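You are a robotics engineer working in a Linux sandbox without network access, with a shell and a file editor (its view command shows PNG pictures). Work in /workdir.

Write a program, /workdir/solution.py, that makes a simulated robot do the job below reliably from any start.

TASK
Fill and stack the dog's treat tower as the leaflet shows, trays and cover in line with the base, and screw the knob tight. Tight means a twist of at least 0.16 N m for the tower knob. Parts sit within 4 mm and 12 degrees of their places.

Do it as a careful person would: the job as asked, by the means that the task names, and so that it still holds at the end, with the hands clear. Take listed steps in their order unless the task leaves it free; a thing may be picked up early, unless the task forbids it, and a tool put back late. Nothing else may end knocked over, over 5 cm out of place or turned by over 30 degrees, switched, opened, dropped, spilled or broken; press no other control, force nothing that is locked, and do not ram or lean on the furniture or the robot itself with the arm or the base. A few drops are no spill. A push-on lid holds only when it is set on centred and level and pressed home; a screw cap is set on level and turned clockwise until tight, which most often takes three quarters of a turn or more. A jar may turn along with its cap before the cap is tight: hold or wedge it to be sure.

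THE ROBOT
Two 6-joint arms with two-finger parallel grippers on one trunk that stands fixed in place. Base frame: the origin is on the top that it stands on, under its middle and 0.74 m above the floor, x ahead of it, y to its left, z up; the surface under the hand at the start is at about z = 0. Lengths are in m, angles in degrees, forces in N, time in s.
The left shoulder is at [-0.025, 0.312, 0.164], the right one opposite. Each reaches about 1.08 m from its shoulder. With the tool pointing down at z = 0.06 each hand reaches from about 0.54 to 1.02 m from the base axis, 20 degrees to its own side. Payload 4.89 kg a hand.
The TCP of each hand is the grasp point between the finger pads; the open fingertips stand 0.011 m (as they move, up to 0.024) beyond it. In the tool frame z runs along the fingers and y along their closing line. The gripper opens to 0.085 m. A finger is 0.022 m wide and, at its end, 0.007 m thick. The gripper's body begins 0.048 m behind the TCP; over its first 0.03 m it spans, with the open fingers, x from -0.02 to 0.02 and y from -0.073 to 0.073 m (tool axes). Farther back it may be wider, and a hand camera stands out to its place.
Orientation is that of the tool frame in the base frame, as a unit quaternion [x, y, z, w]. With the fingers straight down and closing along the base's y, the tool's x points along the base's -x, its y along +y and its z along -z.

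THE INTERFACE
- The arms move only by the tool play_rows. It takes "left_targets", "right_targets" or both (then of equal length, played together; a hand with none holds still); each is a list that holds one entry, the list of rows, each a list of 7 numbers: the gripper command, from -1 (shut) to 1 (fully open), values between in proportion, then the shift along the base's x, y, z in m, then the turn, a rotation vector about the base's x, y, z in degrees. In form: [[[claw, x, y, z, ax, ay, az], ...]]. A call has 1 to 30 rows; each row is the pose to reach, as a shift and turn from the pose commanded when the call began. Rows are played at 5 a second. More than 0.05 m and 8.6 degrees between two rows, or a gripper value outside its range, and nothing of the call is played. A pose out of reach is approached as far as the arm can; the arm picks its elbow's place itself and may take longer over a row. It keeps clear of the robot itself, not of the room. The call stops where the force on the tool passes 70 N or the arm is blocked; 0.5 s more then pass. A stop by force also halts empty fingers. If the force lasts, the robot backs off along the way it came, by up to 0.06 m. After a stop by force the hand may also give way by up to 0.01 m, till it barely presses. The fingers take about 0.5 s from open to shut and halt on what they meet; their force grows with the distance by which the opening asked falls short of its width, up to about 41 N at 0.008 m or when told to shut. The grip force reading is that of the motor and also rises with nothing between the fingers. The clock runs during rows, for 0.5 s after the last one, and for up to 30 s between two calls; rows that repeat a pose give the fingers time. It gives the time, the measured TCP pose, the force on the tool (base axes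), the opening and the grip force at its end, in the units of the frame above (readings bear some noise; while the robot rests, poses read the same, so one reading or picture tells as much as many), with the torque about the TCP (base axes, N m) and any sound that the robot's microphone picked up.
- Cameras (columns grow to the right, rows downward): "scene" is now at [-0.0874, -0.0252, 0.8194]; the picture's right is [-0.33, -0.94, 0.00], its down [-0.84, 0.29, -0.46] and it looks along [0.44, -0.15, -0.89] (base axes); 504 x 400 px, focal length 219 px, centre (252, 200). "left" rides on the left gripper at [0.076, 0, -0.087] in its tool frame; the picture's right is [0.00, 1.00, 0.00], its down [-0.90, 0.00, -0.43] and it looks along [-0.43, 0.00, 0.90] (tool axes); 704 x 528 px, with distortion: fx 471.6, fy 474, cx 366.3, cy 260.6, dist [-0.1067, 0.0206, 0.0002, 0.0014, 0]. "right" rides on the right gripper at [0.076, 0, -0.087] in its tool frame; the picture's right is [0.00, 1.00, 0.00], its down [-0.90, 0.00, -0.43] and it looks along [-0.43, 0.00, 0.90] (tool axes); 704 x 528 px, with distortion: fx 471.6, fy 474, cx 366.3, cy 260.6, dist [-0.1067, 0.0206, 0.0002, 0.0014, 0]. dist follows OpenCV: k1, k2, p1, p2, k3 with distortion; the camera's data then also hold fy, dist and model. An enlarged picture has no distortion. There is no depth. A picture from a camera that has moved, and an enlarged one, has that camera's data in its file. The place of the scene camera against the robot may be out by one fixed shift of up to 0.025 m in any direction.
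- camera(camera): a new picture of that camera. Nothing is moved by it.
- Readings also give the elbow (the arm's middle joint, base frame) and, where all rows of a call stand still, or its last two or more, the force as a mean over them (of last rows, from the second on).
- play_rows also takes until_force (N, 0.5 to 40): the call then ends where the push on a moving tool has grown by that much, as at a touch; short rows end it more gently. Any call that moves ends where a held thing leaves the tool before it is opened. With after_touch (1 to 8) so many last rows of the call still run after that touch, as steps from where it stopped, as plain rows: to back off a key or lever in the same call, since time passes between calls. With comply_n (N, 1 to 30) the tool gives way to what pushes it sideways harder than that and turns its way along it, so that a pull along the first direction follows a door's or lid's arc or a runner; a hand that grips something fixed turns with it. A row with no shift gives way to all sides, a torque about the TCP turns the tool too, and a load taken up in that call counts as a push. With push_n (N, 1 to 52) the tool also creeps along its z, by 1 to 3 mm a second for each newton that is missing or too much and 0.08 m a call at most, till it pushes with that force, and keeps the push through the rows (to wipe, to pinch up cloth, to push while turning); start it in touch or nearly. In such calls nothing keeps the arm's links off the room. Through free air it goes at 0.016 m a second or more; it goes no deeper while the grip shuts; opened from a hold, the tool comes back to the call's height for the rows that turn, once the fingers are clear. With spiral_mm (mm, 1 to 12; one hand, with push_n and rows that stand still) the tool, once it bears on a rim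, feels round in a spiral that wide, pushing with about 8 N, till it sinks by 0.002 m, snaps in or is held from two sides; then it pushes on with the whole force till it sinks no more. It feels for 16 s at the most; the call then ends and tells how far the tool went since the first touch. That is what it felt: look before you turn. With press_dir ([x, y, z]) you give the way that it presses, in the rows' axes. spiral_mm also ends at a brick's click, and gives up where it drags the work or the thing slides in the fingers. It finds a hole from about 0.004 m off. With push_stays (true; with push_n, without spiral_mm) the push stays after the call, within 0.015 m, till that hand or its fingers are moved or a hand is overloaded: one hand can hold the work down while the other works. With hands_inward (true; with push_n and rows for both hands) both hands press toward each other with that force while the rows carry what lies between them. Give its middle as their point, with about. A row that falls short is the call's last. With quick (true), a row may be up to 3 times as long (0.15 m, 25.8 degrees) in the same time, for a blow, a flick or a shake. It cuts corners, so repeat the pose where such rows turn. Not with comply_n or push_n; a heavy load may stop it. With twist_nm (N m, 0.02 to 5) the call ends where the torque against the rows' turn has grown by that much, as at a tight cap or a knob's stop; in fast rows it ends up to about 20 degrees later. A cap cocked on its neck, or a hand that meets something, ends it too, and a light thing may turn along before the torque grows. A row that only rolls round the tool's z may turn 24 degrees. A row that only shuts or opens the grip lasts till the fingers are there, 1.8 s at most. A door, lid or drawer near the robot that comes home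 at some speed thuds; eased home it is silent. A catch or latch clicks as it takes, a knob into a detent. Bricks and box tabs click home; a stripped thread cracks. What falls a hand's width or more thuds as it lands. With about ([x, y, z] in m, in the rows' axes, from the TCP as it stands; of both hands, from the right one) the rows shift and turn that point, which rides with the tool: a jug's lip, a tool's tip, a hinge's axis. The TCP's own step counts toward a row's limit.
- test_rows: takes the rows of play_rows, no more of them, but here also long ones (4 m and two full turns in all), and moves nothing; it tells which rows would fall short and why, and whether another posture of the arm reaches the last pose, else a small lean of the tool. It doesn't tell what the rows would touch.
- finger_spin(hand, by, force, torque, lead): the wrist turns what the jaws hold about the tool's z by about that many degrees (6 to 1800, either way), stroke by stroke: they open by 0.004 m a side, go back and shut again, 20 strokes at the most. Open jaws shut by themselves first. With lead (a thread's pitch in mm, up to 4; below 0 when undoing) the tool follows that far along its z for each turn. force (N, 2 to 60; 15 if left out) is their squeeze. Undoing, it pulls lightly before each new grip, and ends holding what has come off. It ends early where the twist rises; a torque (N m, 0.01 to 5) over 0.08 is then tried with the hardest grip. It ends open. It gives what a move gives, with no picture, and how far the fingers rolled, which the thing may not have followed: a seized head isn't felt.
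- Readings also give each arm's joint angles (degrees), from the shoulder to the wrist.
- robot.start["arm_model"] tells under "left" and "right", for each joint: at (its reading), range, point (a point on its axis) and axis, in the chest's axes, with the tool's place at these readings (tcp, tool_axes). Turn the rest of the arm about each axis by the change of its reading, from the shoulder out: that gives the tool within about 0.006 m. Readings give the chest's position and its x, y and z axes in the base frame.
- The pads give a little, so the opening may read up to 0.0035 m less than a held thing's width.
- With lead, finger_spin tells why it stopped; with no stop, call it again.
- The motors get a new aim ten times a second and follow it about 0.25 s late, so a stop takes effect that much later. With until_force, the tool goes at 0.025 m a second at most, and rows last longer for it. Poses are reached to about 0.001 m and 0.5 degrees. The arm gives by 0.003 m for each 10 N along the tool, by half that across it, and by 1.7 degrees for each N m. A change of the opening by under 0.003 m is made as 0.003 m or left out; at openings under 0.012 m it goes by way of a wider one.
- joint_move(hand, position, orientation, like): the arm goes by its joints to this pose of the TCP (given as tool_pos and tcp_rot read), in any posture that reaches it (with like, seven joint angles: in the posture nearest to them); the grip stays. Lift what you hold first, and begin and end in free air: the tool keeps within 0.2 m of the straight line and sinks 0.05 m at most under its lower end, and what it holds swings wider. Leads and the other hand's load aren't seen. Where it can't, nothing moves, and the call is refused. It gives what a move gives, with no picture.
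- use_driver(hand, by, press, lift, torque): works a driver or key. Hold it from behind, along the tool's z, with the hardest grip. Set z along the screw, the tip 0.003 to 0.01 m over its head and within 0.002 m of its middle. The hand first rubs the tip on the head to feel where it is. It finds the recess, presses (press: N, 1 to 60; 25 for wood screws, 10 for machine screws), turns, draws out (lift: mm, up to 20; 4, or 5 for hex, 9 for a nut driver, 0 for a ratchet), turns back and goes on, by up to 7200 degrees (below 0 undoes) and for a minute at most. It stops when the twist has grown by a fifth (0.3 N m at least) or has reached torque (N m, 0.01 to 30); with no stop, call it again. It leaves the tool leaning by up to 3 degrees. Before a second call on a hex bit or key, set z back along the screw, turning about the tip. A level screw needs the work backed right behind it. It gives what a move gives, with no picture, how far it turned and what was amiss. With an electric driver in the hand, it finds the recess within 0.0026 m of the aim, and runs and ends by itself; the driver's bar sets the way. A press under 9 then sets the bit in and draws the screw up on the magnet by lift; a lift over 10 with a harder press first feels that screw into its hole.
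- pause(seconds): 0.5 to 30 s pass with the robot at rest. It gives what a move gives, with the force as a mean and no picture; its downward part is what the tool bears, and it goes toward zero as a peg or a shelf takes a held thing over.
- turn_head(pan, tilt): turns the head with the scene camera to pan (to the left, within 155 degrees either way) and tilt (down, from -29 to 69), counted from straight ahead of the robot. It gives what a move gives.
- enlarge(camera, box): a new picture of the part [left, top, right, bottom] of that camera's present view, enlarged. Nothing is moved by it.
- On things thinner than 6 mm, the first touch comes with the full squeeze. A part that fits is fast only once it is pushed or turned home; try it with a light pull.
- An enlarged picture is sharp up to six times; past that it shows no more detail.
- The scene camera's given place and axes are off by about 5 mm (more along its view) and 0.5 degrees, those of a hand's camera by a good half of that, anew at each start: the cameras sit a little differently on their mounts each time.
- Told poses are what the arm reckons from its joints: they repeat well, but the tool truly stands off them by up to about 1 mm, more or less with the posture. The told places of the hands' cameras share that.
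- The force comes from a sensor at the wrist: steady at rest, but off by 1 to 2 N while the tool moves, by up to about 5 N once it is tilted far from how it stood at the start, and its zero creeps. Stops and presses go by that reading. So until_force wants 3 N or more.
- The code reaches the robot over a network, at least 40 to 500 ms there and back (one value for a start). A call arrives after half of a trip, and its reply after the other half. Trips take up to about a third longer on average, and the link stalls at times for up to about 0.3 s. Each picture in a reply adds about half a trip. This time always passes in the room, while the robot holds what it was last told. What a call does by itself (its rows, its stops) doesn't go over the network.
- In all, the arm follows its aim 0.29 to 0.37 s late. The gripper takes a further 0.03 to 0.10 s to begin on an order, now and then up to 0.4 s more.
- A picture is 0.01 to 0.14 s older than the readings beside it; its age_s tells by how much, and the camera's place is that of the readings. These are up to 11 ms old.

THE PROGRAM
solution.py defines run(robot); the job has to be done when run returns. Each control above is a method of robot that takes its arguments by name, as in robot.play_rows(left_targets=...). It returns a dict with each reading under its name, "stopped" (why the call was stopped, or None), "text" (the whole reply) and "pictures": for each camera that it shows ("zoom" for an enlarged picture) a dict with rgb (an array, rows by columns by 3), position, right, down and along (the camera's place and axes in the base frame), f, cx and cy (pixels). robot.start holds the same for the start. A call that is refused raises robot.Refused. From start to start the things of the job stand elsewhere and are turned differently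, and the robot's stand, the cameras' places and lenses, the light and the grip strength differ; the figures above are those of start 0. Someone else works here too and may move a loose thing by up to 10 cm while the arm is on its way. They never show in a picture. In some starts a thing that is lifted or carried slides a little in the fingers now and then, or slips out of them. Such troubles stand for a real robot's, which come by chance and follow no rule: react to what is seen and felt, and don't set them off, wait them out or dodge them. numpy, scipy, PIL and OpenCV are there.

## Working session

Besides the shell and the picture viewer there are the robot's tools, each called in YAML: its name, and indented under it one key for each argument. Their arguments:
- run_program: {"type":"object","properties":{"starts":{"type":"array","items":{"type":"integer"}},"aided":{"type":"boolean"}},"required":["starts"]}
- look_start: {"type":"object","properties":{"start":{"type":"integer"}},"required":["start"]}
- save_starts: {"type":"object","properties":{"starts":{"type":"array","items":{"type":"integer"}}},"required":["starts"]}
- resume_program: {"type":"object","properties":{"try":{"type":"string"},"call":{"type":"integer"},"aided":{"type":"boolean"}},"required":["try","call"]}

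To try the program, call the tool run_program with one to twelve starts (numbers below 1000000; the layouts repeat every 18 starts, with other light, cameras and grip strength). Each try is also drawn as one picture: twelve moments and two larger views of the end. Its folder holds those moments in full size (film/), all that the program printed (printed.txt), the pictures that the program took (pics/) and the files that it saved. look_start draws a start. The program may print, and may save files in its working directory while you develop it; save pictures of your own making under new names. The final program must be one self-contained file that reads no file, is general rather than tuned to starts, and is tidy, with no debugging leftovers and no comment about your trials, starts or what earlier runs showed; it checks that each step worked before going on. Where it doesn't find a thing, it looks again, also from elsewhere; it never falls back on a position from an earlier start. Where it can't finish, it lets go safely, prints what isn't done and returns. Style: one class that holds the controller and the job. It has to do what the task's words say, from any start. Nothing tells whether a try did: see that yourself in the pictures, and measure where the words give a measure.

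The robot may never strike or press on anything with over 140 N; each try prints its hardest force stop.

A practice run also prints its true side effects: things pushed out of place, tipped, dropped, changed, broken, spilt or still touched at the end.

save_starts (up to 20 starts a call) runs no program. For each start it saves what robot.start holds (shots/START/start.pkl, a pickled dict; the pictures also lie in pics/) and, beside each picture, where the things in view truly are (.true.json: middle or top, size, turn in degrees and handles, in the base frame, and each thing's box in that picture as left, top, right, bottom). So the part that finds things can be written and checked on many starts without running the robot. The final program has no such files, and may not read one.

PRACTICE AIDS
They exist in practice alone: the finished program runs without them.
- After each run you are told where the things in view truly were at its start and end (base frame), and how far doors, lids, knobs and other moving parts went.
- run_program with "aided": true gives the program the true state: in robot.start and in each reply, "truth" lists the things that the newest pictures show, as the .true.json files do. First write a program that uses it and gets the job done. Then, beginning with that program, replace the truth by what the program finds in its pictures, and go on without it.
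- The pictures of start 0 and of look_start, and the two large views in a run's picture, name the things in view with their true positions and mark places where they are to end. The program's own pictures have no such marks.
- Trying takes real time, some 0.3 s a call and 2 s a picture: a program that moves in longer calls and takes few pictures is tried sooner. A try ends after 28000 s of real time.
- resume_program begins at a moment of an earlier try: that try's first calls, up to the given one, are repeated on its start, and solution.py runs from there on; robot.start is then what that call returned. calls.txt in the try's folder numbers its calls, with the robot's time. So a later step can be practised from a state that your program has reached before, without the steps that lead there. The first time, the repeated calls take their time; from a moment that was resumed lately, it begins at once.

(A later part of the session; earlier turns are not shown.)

```bash
cd /workdir && sed -n 1083,1485p solution.py; awk '$1+0>=345 && $1+0<=375' runs/045_start214/calls.txt | tr '\n' ';'
```

```text
    def approach(self, tool, heights):
        self.travel(self.hand, self.headroom(self.hand, tool, heights, self.span(self.hand), self.held))

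    def take(self, plan):
        """Looks at a part from ever nearer, grips it and lifts it."""
        hand, part, kind = plan.hand, plan.part, plan.part.kind
        self.use(hand)
        self.opening[hand], self.site = plan.opening, part.pose
        self.approach(plan.source @ plan.grasp, (0.11, 0.08, 0.05, 0.03))
        pose = plan.source
        for height in (SIZE[kind][2] - plan.depth + 0.012, 0, None):
            view = self.look(hand)
            seen = self.spot(view, kind, part.colour, pose, 0.03, self.tower_boxes()[2:])
            if seen is None or (kind == "tray" and pose is plan.source and not self.pockets_show(view, seen)):
                self.absent.append(part)
                raise self.Trouble(f"no {part.colour} {kind} lies where one was seen")
            if self.distance(kind, seen, pose) > (0.015 if height else 0.003):
                raise self.Trouble(f"the {part.colour} {kind} is not where it was seen")
            pose = seen
            if height:
                self.slide(hand, self.raised(pose @ plan.grasp, height))
            elif height == 0 and self.lower(hand, pose @ plan.grasp, 6, 0.002) > 0.002:
                raise self.Trouble(f"the fingers met something at the {part.colour} {kind}")
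        closed = self.grip(hand, 0.0)
        if not -0.005 < closed - plan.load.width < 0.004:
            raise self.Trouble(f"the fingers missed the {part.colour} {kind}")
        self.held = SimpleNamespace(kind=kind, colour=part.colour, pose=plan.load.pose, source=pose, width=closed)
        self.loose = [other for other in self.loose if other is not part]
        if self.slide(hand, self.lifted(hand, self.tool(hand), self.held), 0.012):
            raise self.Trouble(f"the {part.colour} {kind} didn't come up")

    def holding(self):
        return self.held is not None and self.width(self.hand) > self.held.width - 0.004

    def check_hold(self, view):
        """Measures how the held part sits in the fingers."""
        held, tool = self.held, self.tool(self.hand)
        pose, pads = tool @ held.pose, tool @ self.pose(z=0.015)
        best, score = None, 0.33 if held.kind == "knob" else 0.45  # The knob's near rim hardly shows against its wall.
        yaws = (0, -7, 7) if held.kind == "treat" else (0,)
        for pitches, xs in (((0, -5, 5), (0,)), ((0, -7, 7, -15, 15, -25, 25), (0, -0.005, 0.005, -0.01, 0.01))):
            for yaw, pitch, x, z in product(yaws, pitches, xs, (0, -0.005, 0.005)):
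                guess = pads @ self.pose(yaw=yaw, pitch=pitch) @ np.linalg.inv(pads) @ pose @ self.pose(x=x, z=z)
                fit = self.fit([view], held.kind, guess, 0.003, IN_HAND)
                doubt = 0.1 * any((yaw, pitch, x, z)) + 10 * abs(x) + 4 * abs(z) + 0.002 * abs(pitch)
                if fit is not None and fit.score - doubt > score:
                    best, score = fit, fit.score - doubt
            if score > 0.62:
                break
        if not self.holding() or best is None:
            raise self.Trouble(f"the {held.colour} {held.kind} has slipped")
        before, now = (self.project(view, self.apply(where, best.points)) for where in (pose, best.pose))
        moved = np.linalg.norm(now - before, axis=1).mean()
        if moved > 6:
            held.pose = np.linalg.inv(tool) @ best.pose

    def load_boxes(self):
        return [self.part_box(self.held.kind, self.tool(self.hand) @ self.held.pose)] if self.held else []

    def sight_base(self, view, over):
        """Goes to where, near a pose over the tower, the camera sees most of the base, and measures the base."""
        hand, outline = self.hand, self.outlines["base"]

        def merit(tool):
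            if self.room_in(hand, tool, self.width(hand), self.held) < 0.012:
                return -1
            relative = self.tool(hand) @ np.linalg.inv(tool)
            blockers = [(relative @ middle, half) for middle, half in self.tower_boxes()[1:]] + self.load_boxes()
            seen = self.in_sight(view, self.apply(relative @ self.base, outline.points), blockers)
            return seen[outline.facing < 0].mean() + seen[outline.facing == 0].mean() - self.apart(tool, over)

        shifts = product(np.arange(-0.15, 0.16, 0.05), repeat=2)
        self.measure_base(self.look_from(max((self.pose(x, y, 0.01) @ over for x, y in shifts), key=merit)))

    def measure_base(self, view):
        base = self.spot(view, "base", "grey", self.base, 0.03, self.load_boxes())
        if base is None or self.apart(base, self.base) > 0.02:
            raise self.Trouble("the tower is not where it was seen")
        self.base = self.level(base)

    def carry(self, plan):
        """Brings the held part over its place. Returns the place, as newly measured."""
        hand, held, place = self.hand, self.held, np.linalg.inv(self.base) @ plan.target
        view = self.look(hand)
        self.check_hold(view)
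        self.sight_base(view, self.descent(self.base @ place, held)[0])
        place = self.base @ place
        self.travel(hand, self.descent(place, held)[0])
        return place

    def line_up(self, place, height):
        """Holds the part at a height over its place, however it sits in the fingers by now. Returns the picture."""
        hand, held = self.hand, self.held
        for _ in range(3):
            before = held.pose
            tool = self.raised(place, height) @ np.linalg.inv(held.pose)
            if self.room_at(hand, place, held) < 0.002 or self.slide(hand, tool):
                raise self.Trouble(f"the {held.colour} {held.kind} has turned in the fingers")
            view = self.look(hand)
            self.check_hold(view)
            if held.pose is before:
                break
        return view

    def let_go(self, by=0.014):
        """Opens the fingers and lifts them straight up; at the tower, over the post's height."""
        hand = self.hand
        self.grip(hand, self.width(hand) + by)
        self.held = None
        tool = self.tool(hand)
        clear = POST_TOP + 0.07 if self.base is not None and self.apart(tool, self.base) < 0.16 else 0.09
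        if tool[2, 3] < clear:
            self.slide(hand, self.raised(tool, clear - tool[2, 3]))

    def set_down(self, place):
        """Brings the held part to a place outside the tower, or back on to it, until it touches."""
        hand, held = self.hand, self.held
        tool = place @ np.linalg.inv(held.pose)
        if not np.allclose(self.tool(hand)[:2], tool[:2], atol=0.03):
            self.slide(hand, self.lifted(hand, self.tool(hand), held), 0.01)
            self.travel(hand, self.lifted(hand, tool, held))
        above = self.tool(hand)
        if self.lower(hand, self.raised(tool, -0.002), 5) > 0.006 and not self.state["stopped"]:
            self.slide(hand, above)
            raise self.Trouble(f"the {hand} hand can't set the {held.colour} {held.kind} down")

    def thread(self, place):
        """Lowers the held part over the post and on to the stack.

        Where the part lands on the post's sloping shoulder, the hand gives way toward the middle and tries again."""
        hand, held = self.hand, self.held
        self.line_up(place, POST_TOP + 0.008 - place[2, 3])
        drop = POST_SHOULDER - 0.008 - place[2, 3]
        aim = self.raised(place, drop) @ np.linalg.inv(held.pose)
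        for angle in 2.4 * np.arange(10):
            left = self.lower(hand, aim, 6, 0.01)
            if left < 0.002 or left > 0.013:
                break
            given = self.tool(hand)[:2, 3] - aim[:2, 3]
            aim = self.pose(*1.5 * given + 0.0006 * np.array([np.cos(angle), np.sin(angle)])) @ aim
            self.slide(hand, self.raised(aim, left + 0.003))
        seat = self.raised(self.tool(hand), aim[2, 3] - drop - 0.006 - self.tool(hand)[2, 3])
        if left >= 0.002 or not 0.0008 < self.lower(hand, seat, 8, 0.01) < 0.0105:
            raise self.Trouble(f"the {held.colour} {held.kind} didn't seat on the stack")

    def drop_in(self, place, tray):
        """Lowers the held treat into its pocket, as far as the fingers go."""
        hand, held = self.hand, self.held
        pocket = np.linalg.inv(self.base @ tray.place) @ place
        seen = self.placed(self.line_up(place, POCKET_DEPTH + 0.012), tray)
        if seen is None or not self.in_line(tray, seen):
            raise self.Trouble(f"the {tray.colour} tray is not as it was put")
        grasp = np.linalg.inv(held.pose)
        tool = seen @ pocket @ self.pose(x=np.copysign(DROP_SHIFT, -self.apply(grasp, [(0, 0, 0.024)])[0, 0])) @ grasp
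        tool = self.raised(tool, max(self.height + 0.001 - self.lowest(tool, held.width), 0))
        self.slide(hand, self.raised(tool, self.tool(hand)[2, 3] - tool[2, 3]))
        if self.lower(hand, tool, 4, 0.003) > 0.003:
            raise self.Trouble(f"the {held.colour} treat didn't go into its pocket")

    def spin(self, by):
        """Runs the knob down its thread, lightly. Returns whether it has met resistance."""
        self.state = self.robot.finger_spin(hand=self.hand, by=by, force=20, torque=0.08, lead=THREAD_PITCH_MM)
        return bool(self.state["stopped"])

    def twist(self):
        """Turns the knob on in small steps with the hardest grip. Returns the greatest torque that it took.

        The turn is kept so short that the tower stays in line even if it should turn along."""
        hand, torques = self.hand, []
        slack = self.state[f"{hand}_ft_torque"][2]
        self.grip(hand, 0.0)
        start = self.tool(hand)
        for angle in range(2, KNOB_TWIST + 1, 2):
            self.play(hand, [start @ self.pose(yaw=angle)] * 2)
            torques.append(self.state[f"{hand}_ft_torque"][2] - slack)
            if torques[-1] > KNOB_STOP:
                break
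        return max(torques)

    def start_thread(self, place):
        """Sets the held knob on the post's tip and gives it its first turn."""
        self.line_up(place, POST_TOP + 0.008 - place[2, 3])
        if self.lower(self.hand, self.raised(place, 0.007) @ np.linalg.inv(self.held.pose), 4, 0.012) > 0.007:
            raise self.Trouble("the knob didn't take the thread")
        self.held = None
        self.spin(540)

    def reach_knob(self, seen):
        """Puts the open fingers round the knob on the post, where the wrist has room to twist."""
        hand = self.hand
        self.opening[hand] = SIZE["knob"][1] + 0.02

        def ease(tool):
            ends = np.array([tool, tool @ self.pose(yaw=KNOB_TWIST)])
            room = min(self.clearance(hand, ends, self.opening[hand]), 0.02)
            return room - 1e-5 * abs(self.joints(hand, ends).roll[0])

        tool = max((seen @ self.pose(yaw=yaw) @ self.grasp(GRIPS["knob"][0]) for yaw in range(0, 360, 45)), key=ease)
        self.approach(tool, (0.045,))
        if self.lower(hand, tool, 6, 0.002) > 0.002:
            raise self.Trouble("the fingers met something at the knob")

    def tighten(self, step, seen):
        """Screws the knob down on to the washer, and then tight."""
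        met, torque = False, 0.0
        for _ in range(8):
            self.reach_knob(seen)
            if met and seen[2, 3] < step.place[2, 3] + 0.006:
                met, torque = False, self.twist()
            else:
                met = self.spin(900)
            self.let_go()
            seen = self.placed(self.look(self.hand), step)
            if seen is None:
                raise self.Trouble("the knob is not on the post")
            if torque > TIGHT:
                return
        raise self.Trouble("the knob is not screwed down tight")

    # ---------------------------------------------------------------- the job

    def steps(self):
        """The leaflet's steps, each with the part's place in the base's frame."""
        steps, z = [], SIZE["base"][2]

        def add(kind, colour, place, tray=None):
            steps.append(SimpleNamespace(kind=kind, colour=colour, place=place, found=place, tray=tray, failed=[]))
            return steps[-1]

        for tray_colour, treat_colour in LAYERS:
            tray = add("tray", tray_colour, self.pose(z=z))
            z += SIZE["tray"][2]
            for x in (-POCKET_X, POCKET_X):
                add("treat", treat_colour, self.pose(x, 0, z - POCKET_DEPTH), tray)
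        for kind, colour in (("cover", "orange"), ("washer", "white"), ("knob", "red")):
            add(kind, colour, self.pose(z=z))
            z += SIZE[kind][2]
        return steps

    def find(self, step):
        """The loose parts for a step. If the scene camera shows none, the hand cameras search."""
        near = self.level(self.site)
        return self.among(self.loose, step) or [
            SimpleNamespace(kind=step.kind, colour=step.colour, pose=self.sweep(step.kind, step.colour, near))]

    def in_pocket(self, view, colour, place, blockers):
        """The pose of a treat that lies flat in a pocket; or None."""
        seen = self.spot(view, "treat", colour, place, 0.01, blockers)
        fit = None if seen is None else self.fit([view], "treat", seen, 0.002, LYING, blockers)
        return seen if fit and fit.score > FLAT_FIT and self.apart(seen, place) < 0.005 else None

    def placed(self, view, step):
        """The pose of a step's part, if the picture shows it on the post or in its pocket; else None."""
        place, blockers = self.base @ step.place, self.tower_boxes()[2:] + self.load_boxes()
        if step.kind == "knob":
            fits = [self.fit([view], "knob", place @ self.pose(z=z, yaw=yaw), 0.003, ON_POST)
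                    for z, yaw in product((0, 0.004, 0.008, 0.012), (0, 15, 30))]
            best = max(filter(None, fits), key=lambda fit: fit.score, default=None)
            seen = best.pose if best and best.score > FAIR_FIT and self.suits(view, best, step.colour) else None
        elif step.kind == "treat":
            seen = self.in_pocket(view, step.colour, place, blockers)
        else:
            seen = self.spot(view, step.kind, step.colour, self.base @ step.found, 0.01, blockers)
        if seen is None or self.apart(seen, place) > 0.008:
            return None
        step.found = np.linalg.inv(self.base) @ seen
        return seen

    def in_line(self, step, seen):
        """Whether a placed part is turned as it should be. That matters for the trays and the cover."""
        turn = self.wrap(self.yaw(seen) - self.yaw(self.base), SYMMETRY[step.kind])
        return step.kind not in ("tray", "cover") or abs(turn) < 3

    def lies_flat(self, part, height):
        return self.distance(part.kind, part.pose, self.level(part.pose, height)) < 0.006

    def move_aside(self, part, failed):
        """Lays a part on a free place of the table, the right way up if it can. Returns whether it is moved."""
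        place = self.free_place(part)
        ways = [(place, GRIPS.get(part.kind, []) + SPARE_GRIPS.get(part.kind, []))]
        if part.kind in TOPPLE:
            tilt, grip = TOPPLE[part.kind]
            ways = [(place @ self.pose(yaw=yaw) @ self.nudge(tilt), [grip]) for yaw in (0, 180)] + ways
        plan = next(filter(None, (self.choose([part], target, grips, failed) for target, grips in ways)), None)
        if plan is not None:
            self.take(plan)
            self.set_down(plan.target)
            self.let_go(WIDE_RELEASE)
            part.pose = plan.target
        return plan is not None

    def put_right(self, step):
        """Looks for a step's part from three sides, where it was last handled.

        Returns the pose of a treat that lies flat in its pocket after all. A part that lies aslant, on its side or on
        something is moved aside."""
        place = self.base @ step.place
        for part in self.look_round(step, self.level(self.site)[:3, 3]):
            in_the_way = step.kind == "treat" and self.apart(part.pose, place) < 0.03
            if in_the_way and part.kind == "treat" and self.lies_flat(part, place[2, 3]):
                return part.pose
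            odd = part.kind != step.kind or not self.lies_flat(part, 0.0)
            mistaken = [other for other in self.among(self.loose, step) if self.apart(other.pose, part.pose) < 0.025]
            if odd and (in_the_way or mistaken or self.missing(step)):
                known = self.loose
                self.loose = [other for other in known if all(other is not one for one in mistaken)]
                if self.move_aside(part, step.failed):
                    raise self.Trouble(f"the {step.colour} {step.kind} didn't lie flat on the table")
                self.loose = known
                if in_the_way:
                    raise self.Trouble(f"a {step.colour} treat is stuck in its pocket")
        return None

    def bring(self, step, parts):
        """Takes one of the parts to a step's place, and returns where it is seen then."""
        target = self.base @ step.place
        plan = self.choose(parts, target, GRIPS[step.kind], step.failed)
        if plan is None and self.move_aside(parts[0], step.failed):
            plan = self.choose(parts[:1], target, GRIPS[step.kind], step.failed)
        if plan is None:
            raise self.Trouble(f"no hand can take the {step.colour} {step.kind} to its place")
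        self.take(plan)
        place = self.carry(plan)
        if step.kind == "knob":
            self.start_thread(place)
        elif step.kind == "treat":
            self.drop_in(place, step.tray)
        else:
            self.thread(place)
        self.let_go()
        seen = self.placed(self.look(self.hand), step)
        if seen is None or not self.in_line(step, seen):
            raise self.Trouble(f"the {step.colour} {step.kind} is not in its place")
        return seen

    def do(self, step, again):
        """Does one of the leaflet's steps. After a trouble, it first looks how things stand."""
        seen = None
        if again:
            if step.tray is None:
                self.base = self.level(self.sweep("base", "grey", self.base))
            else:
                self.do(step.tray, again)
            view = self.look_down((self.base @ step.place)[:3, 3])
            self.measure_base(view)
            seen = self.placed(view, step)
            if seen is None:
                self.survey()
                seen = self.put_right(step)
        if seen is None:
            seen = self.bring(step, self.find(step))
        elif not self.in_line(step, seen):
            seen = self.bring(step, [SimpleNamespace(kind=step.kind, colour=step.colour, pose=seen)])
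        if step.kind == "knob":
            self.tighten(step, seen)

    def withdraw(self):
        """Sets down what the working hand holds, and lifts the hand away."""
        if self.holding():
            try:
                self.set_down(self.held.source)
            except self.Trouble:
                below = self.level(self.tool(self.hand) @ self.held.pose)
                self.lower(self.hand, below @ np.linalg.inv(self.held.pose), 5)
        self.let_go()

    def persist(self, action):
        """Does an action, and tries it anew after a trouble."""
        for attempt in range(TRIES):
            try:
                return action(attempt > 0)
            except (self.Trouble, self.robot.Refused) as trouble:
                self.withdraw()
                if attempt == TRIES - 1:
                    raise

    def build(self):
        while self.todo:
            step = self.todo[0]
            if step.kind in ("tray", "cover"):
                self.height = step.place[2, 3] + SIZE[step.kind][2]
            self.persist(lambda again: self.do(step, again))
            self.todo.pop(0)

    def run(self):
        self.state = self.robot.turn_head(pan=0, tilt=62)
        for hand in SIDE:
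            self.slide(hand, self.raised(self.tool(hand), max(0.45 - self.tool(hand)[2, 3], 0)), 0.04)
            self.rest[hand] = self.tool(hand)
        try:
            self.persist(lambda again: self.get_bearings())
            self.build()
            self.persist(lambda again: self.park_both())
        except (self.Trouble, self.robot.Refused) as trouble:
            print(f"Stopped because {trouble}.")
        if self.todo:
            print("Not done:", ", ".join(f"{step.colour} {step.kind}" for step in self.todo))
        else:
            print("The tower is filled and stacked, and its knob is tight.")


def run(robot):
    TreatTower(robot).run()
345 773.9 s camera;346 775.9 s play_rows;347 778.4 s play_rows;348 780.1 s play_rows;349 782.6 s play_rows;350 782.8 s camera;351 789.4 s play_rows;352 796.3 s play_rows;353 798.7 s play_rows;354 798.9 s camera;355 801.5 s play_rows;356 801.7 s camera;357 805.0 s play_rows;358 805.2 s camera;359 807.2 s play_rows;360 809.3 s play_rows;361 809.6 s camera;362 814.0 s play_rows;363 814.2 s camera;364 817.3 s play_rows;365 818.8 s play_rows;366 819.1 s camera;367 823.4 s play_rows;368 827.8 s play_rows;369 829.5 s play_rows;370 832.0 s play_rows;371 832.2 s camera;372 840.6 s play_rows;373 843.5 s play_rows;374 849.7 s play_rows;375 849.9 s camera;
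```

```bash
cd /workdir && python3 - <<'E'
import cv2,numpy as np
d='runs/045_start214/pics/'
n=['299_right','302_right','304_right','307_right','309_right','320_right','324_right','327_scene','346_right']
ims=[]
for k in n:
    im=cv2.resize(cv2.imread(d+k+'.png'),(600,450)); cv2.putText(im,k,(4,20),0,.7,(0,255,255),2); ims.append(im)
cv2.imwrite('pics/s214.png',np.vstack([np.hstack(ims[i:i+3]) for i in (0,3,6)]))
E
```

```text
(no output)
```

View /workdir/pics/s214.png

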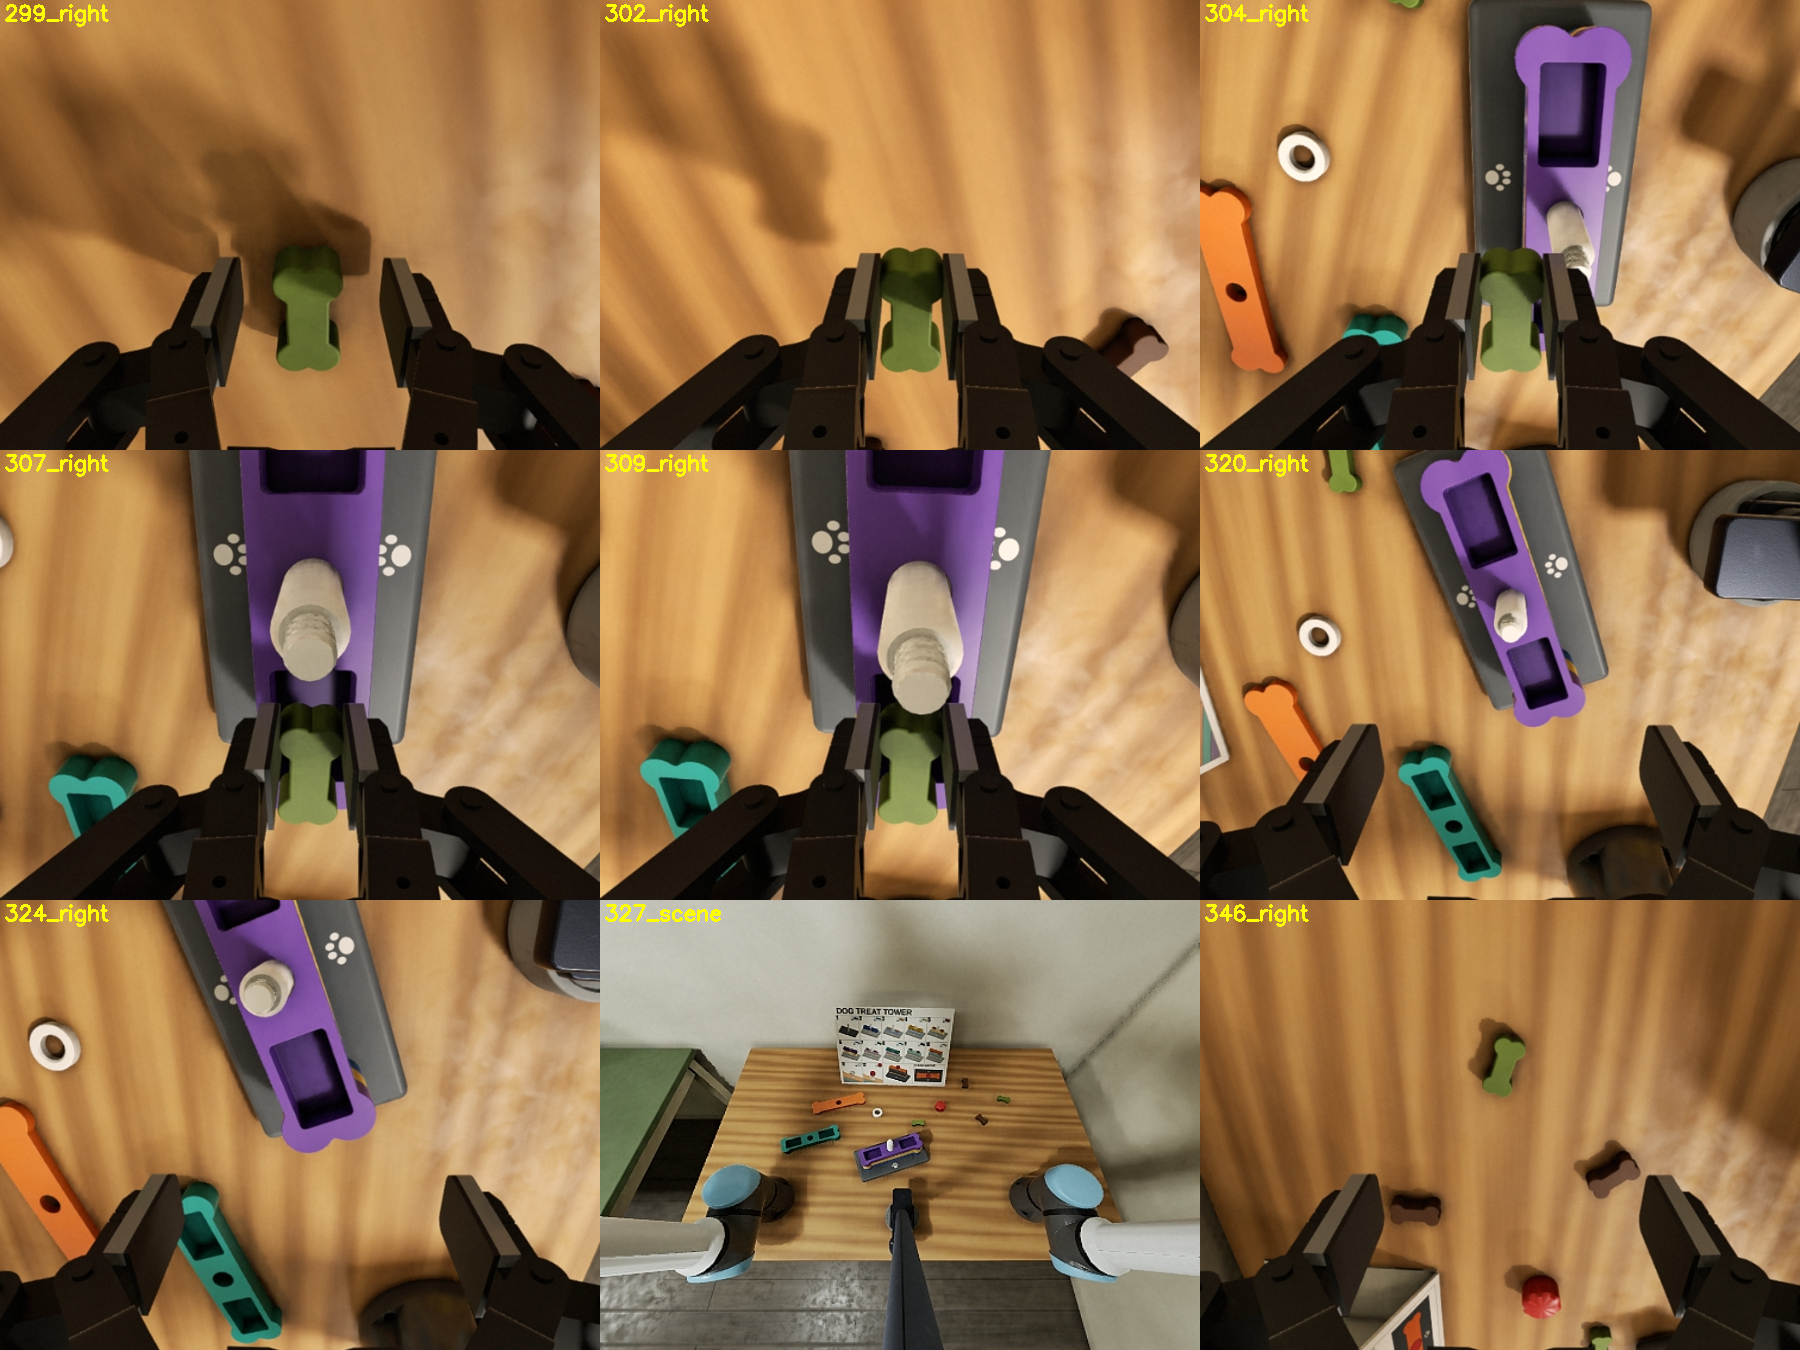

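```bash
cd /workdir && grep -c . mc2.txt; grep -cE "NONE|NOPUT|tight" mc2.txt; pkill -f "mc2.py 0 200"; cmp solution.py runs/045_start301/solution.py && cmp solution.py runs/044_start200/solution.py && echo "same file as runs 044 and 045"; python3 -m py_compile solution.py && echo compiles; grep -nE "open\(|pickle|truth|imwrite|imread|np\.load|np\.save" solution.py; grep -nE "^(import|from|class|def) " solution.py; grep -nE "^(TIGHT|KNOB_)" solution.py; cat runs/04[45]_start*/printed.txt | sort | uniq -c
```

```text
45
0
same file as runs 044 and 045
compiles
6:from itertools import product
7:from types import SimpleNamespace
9:import cv2
10:import numpy as np
11:from scipy.optimize import least_squares
12:from scipy.sparse.csgraph import dijkstra
13:from scipy.spatial.transform import Rotation
96:class TreatTower:
1484:def run(robot):
72:TIGHT, KNOB_STOP = 0.25, 0.38  # Torques in N m: the least that counts as tight, and where twisting ends.
     24 The tower is filled and stacked, and its knob is tight.
```

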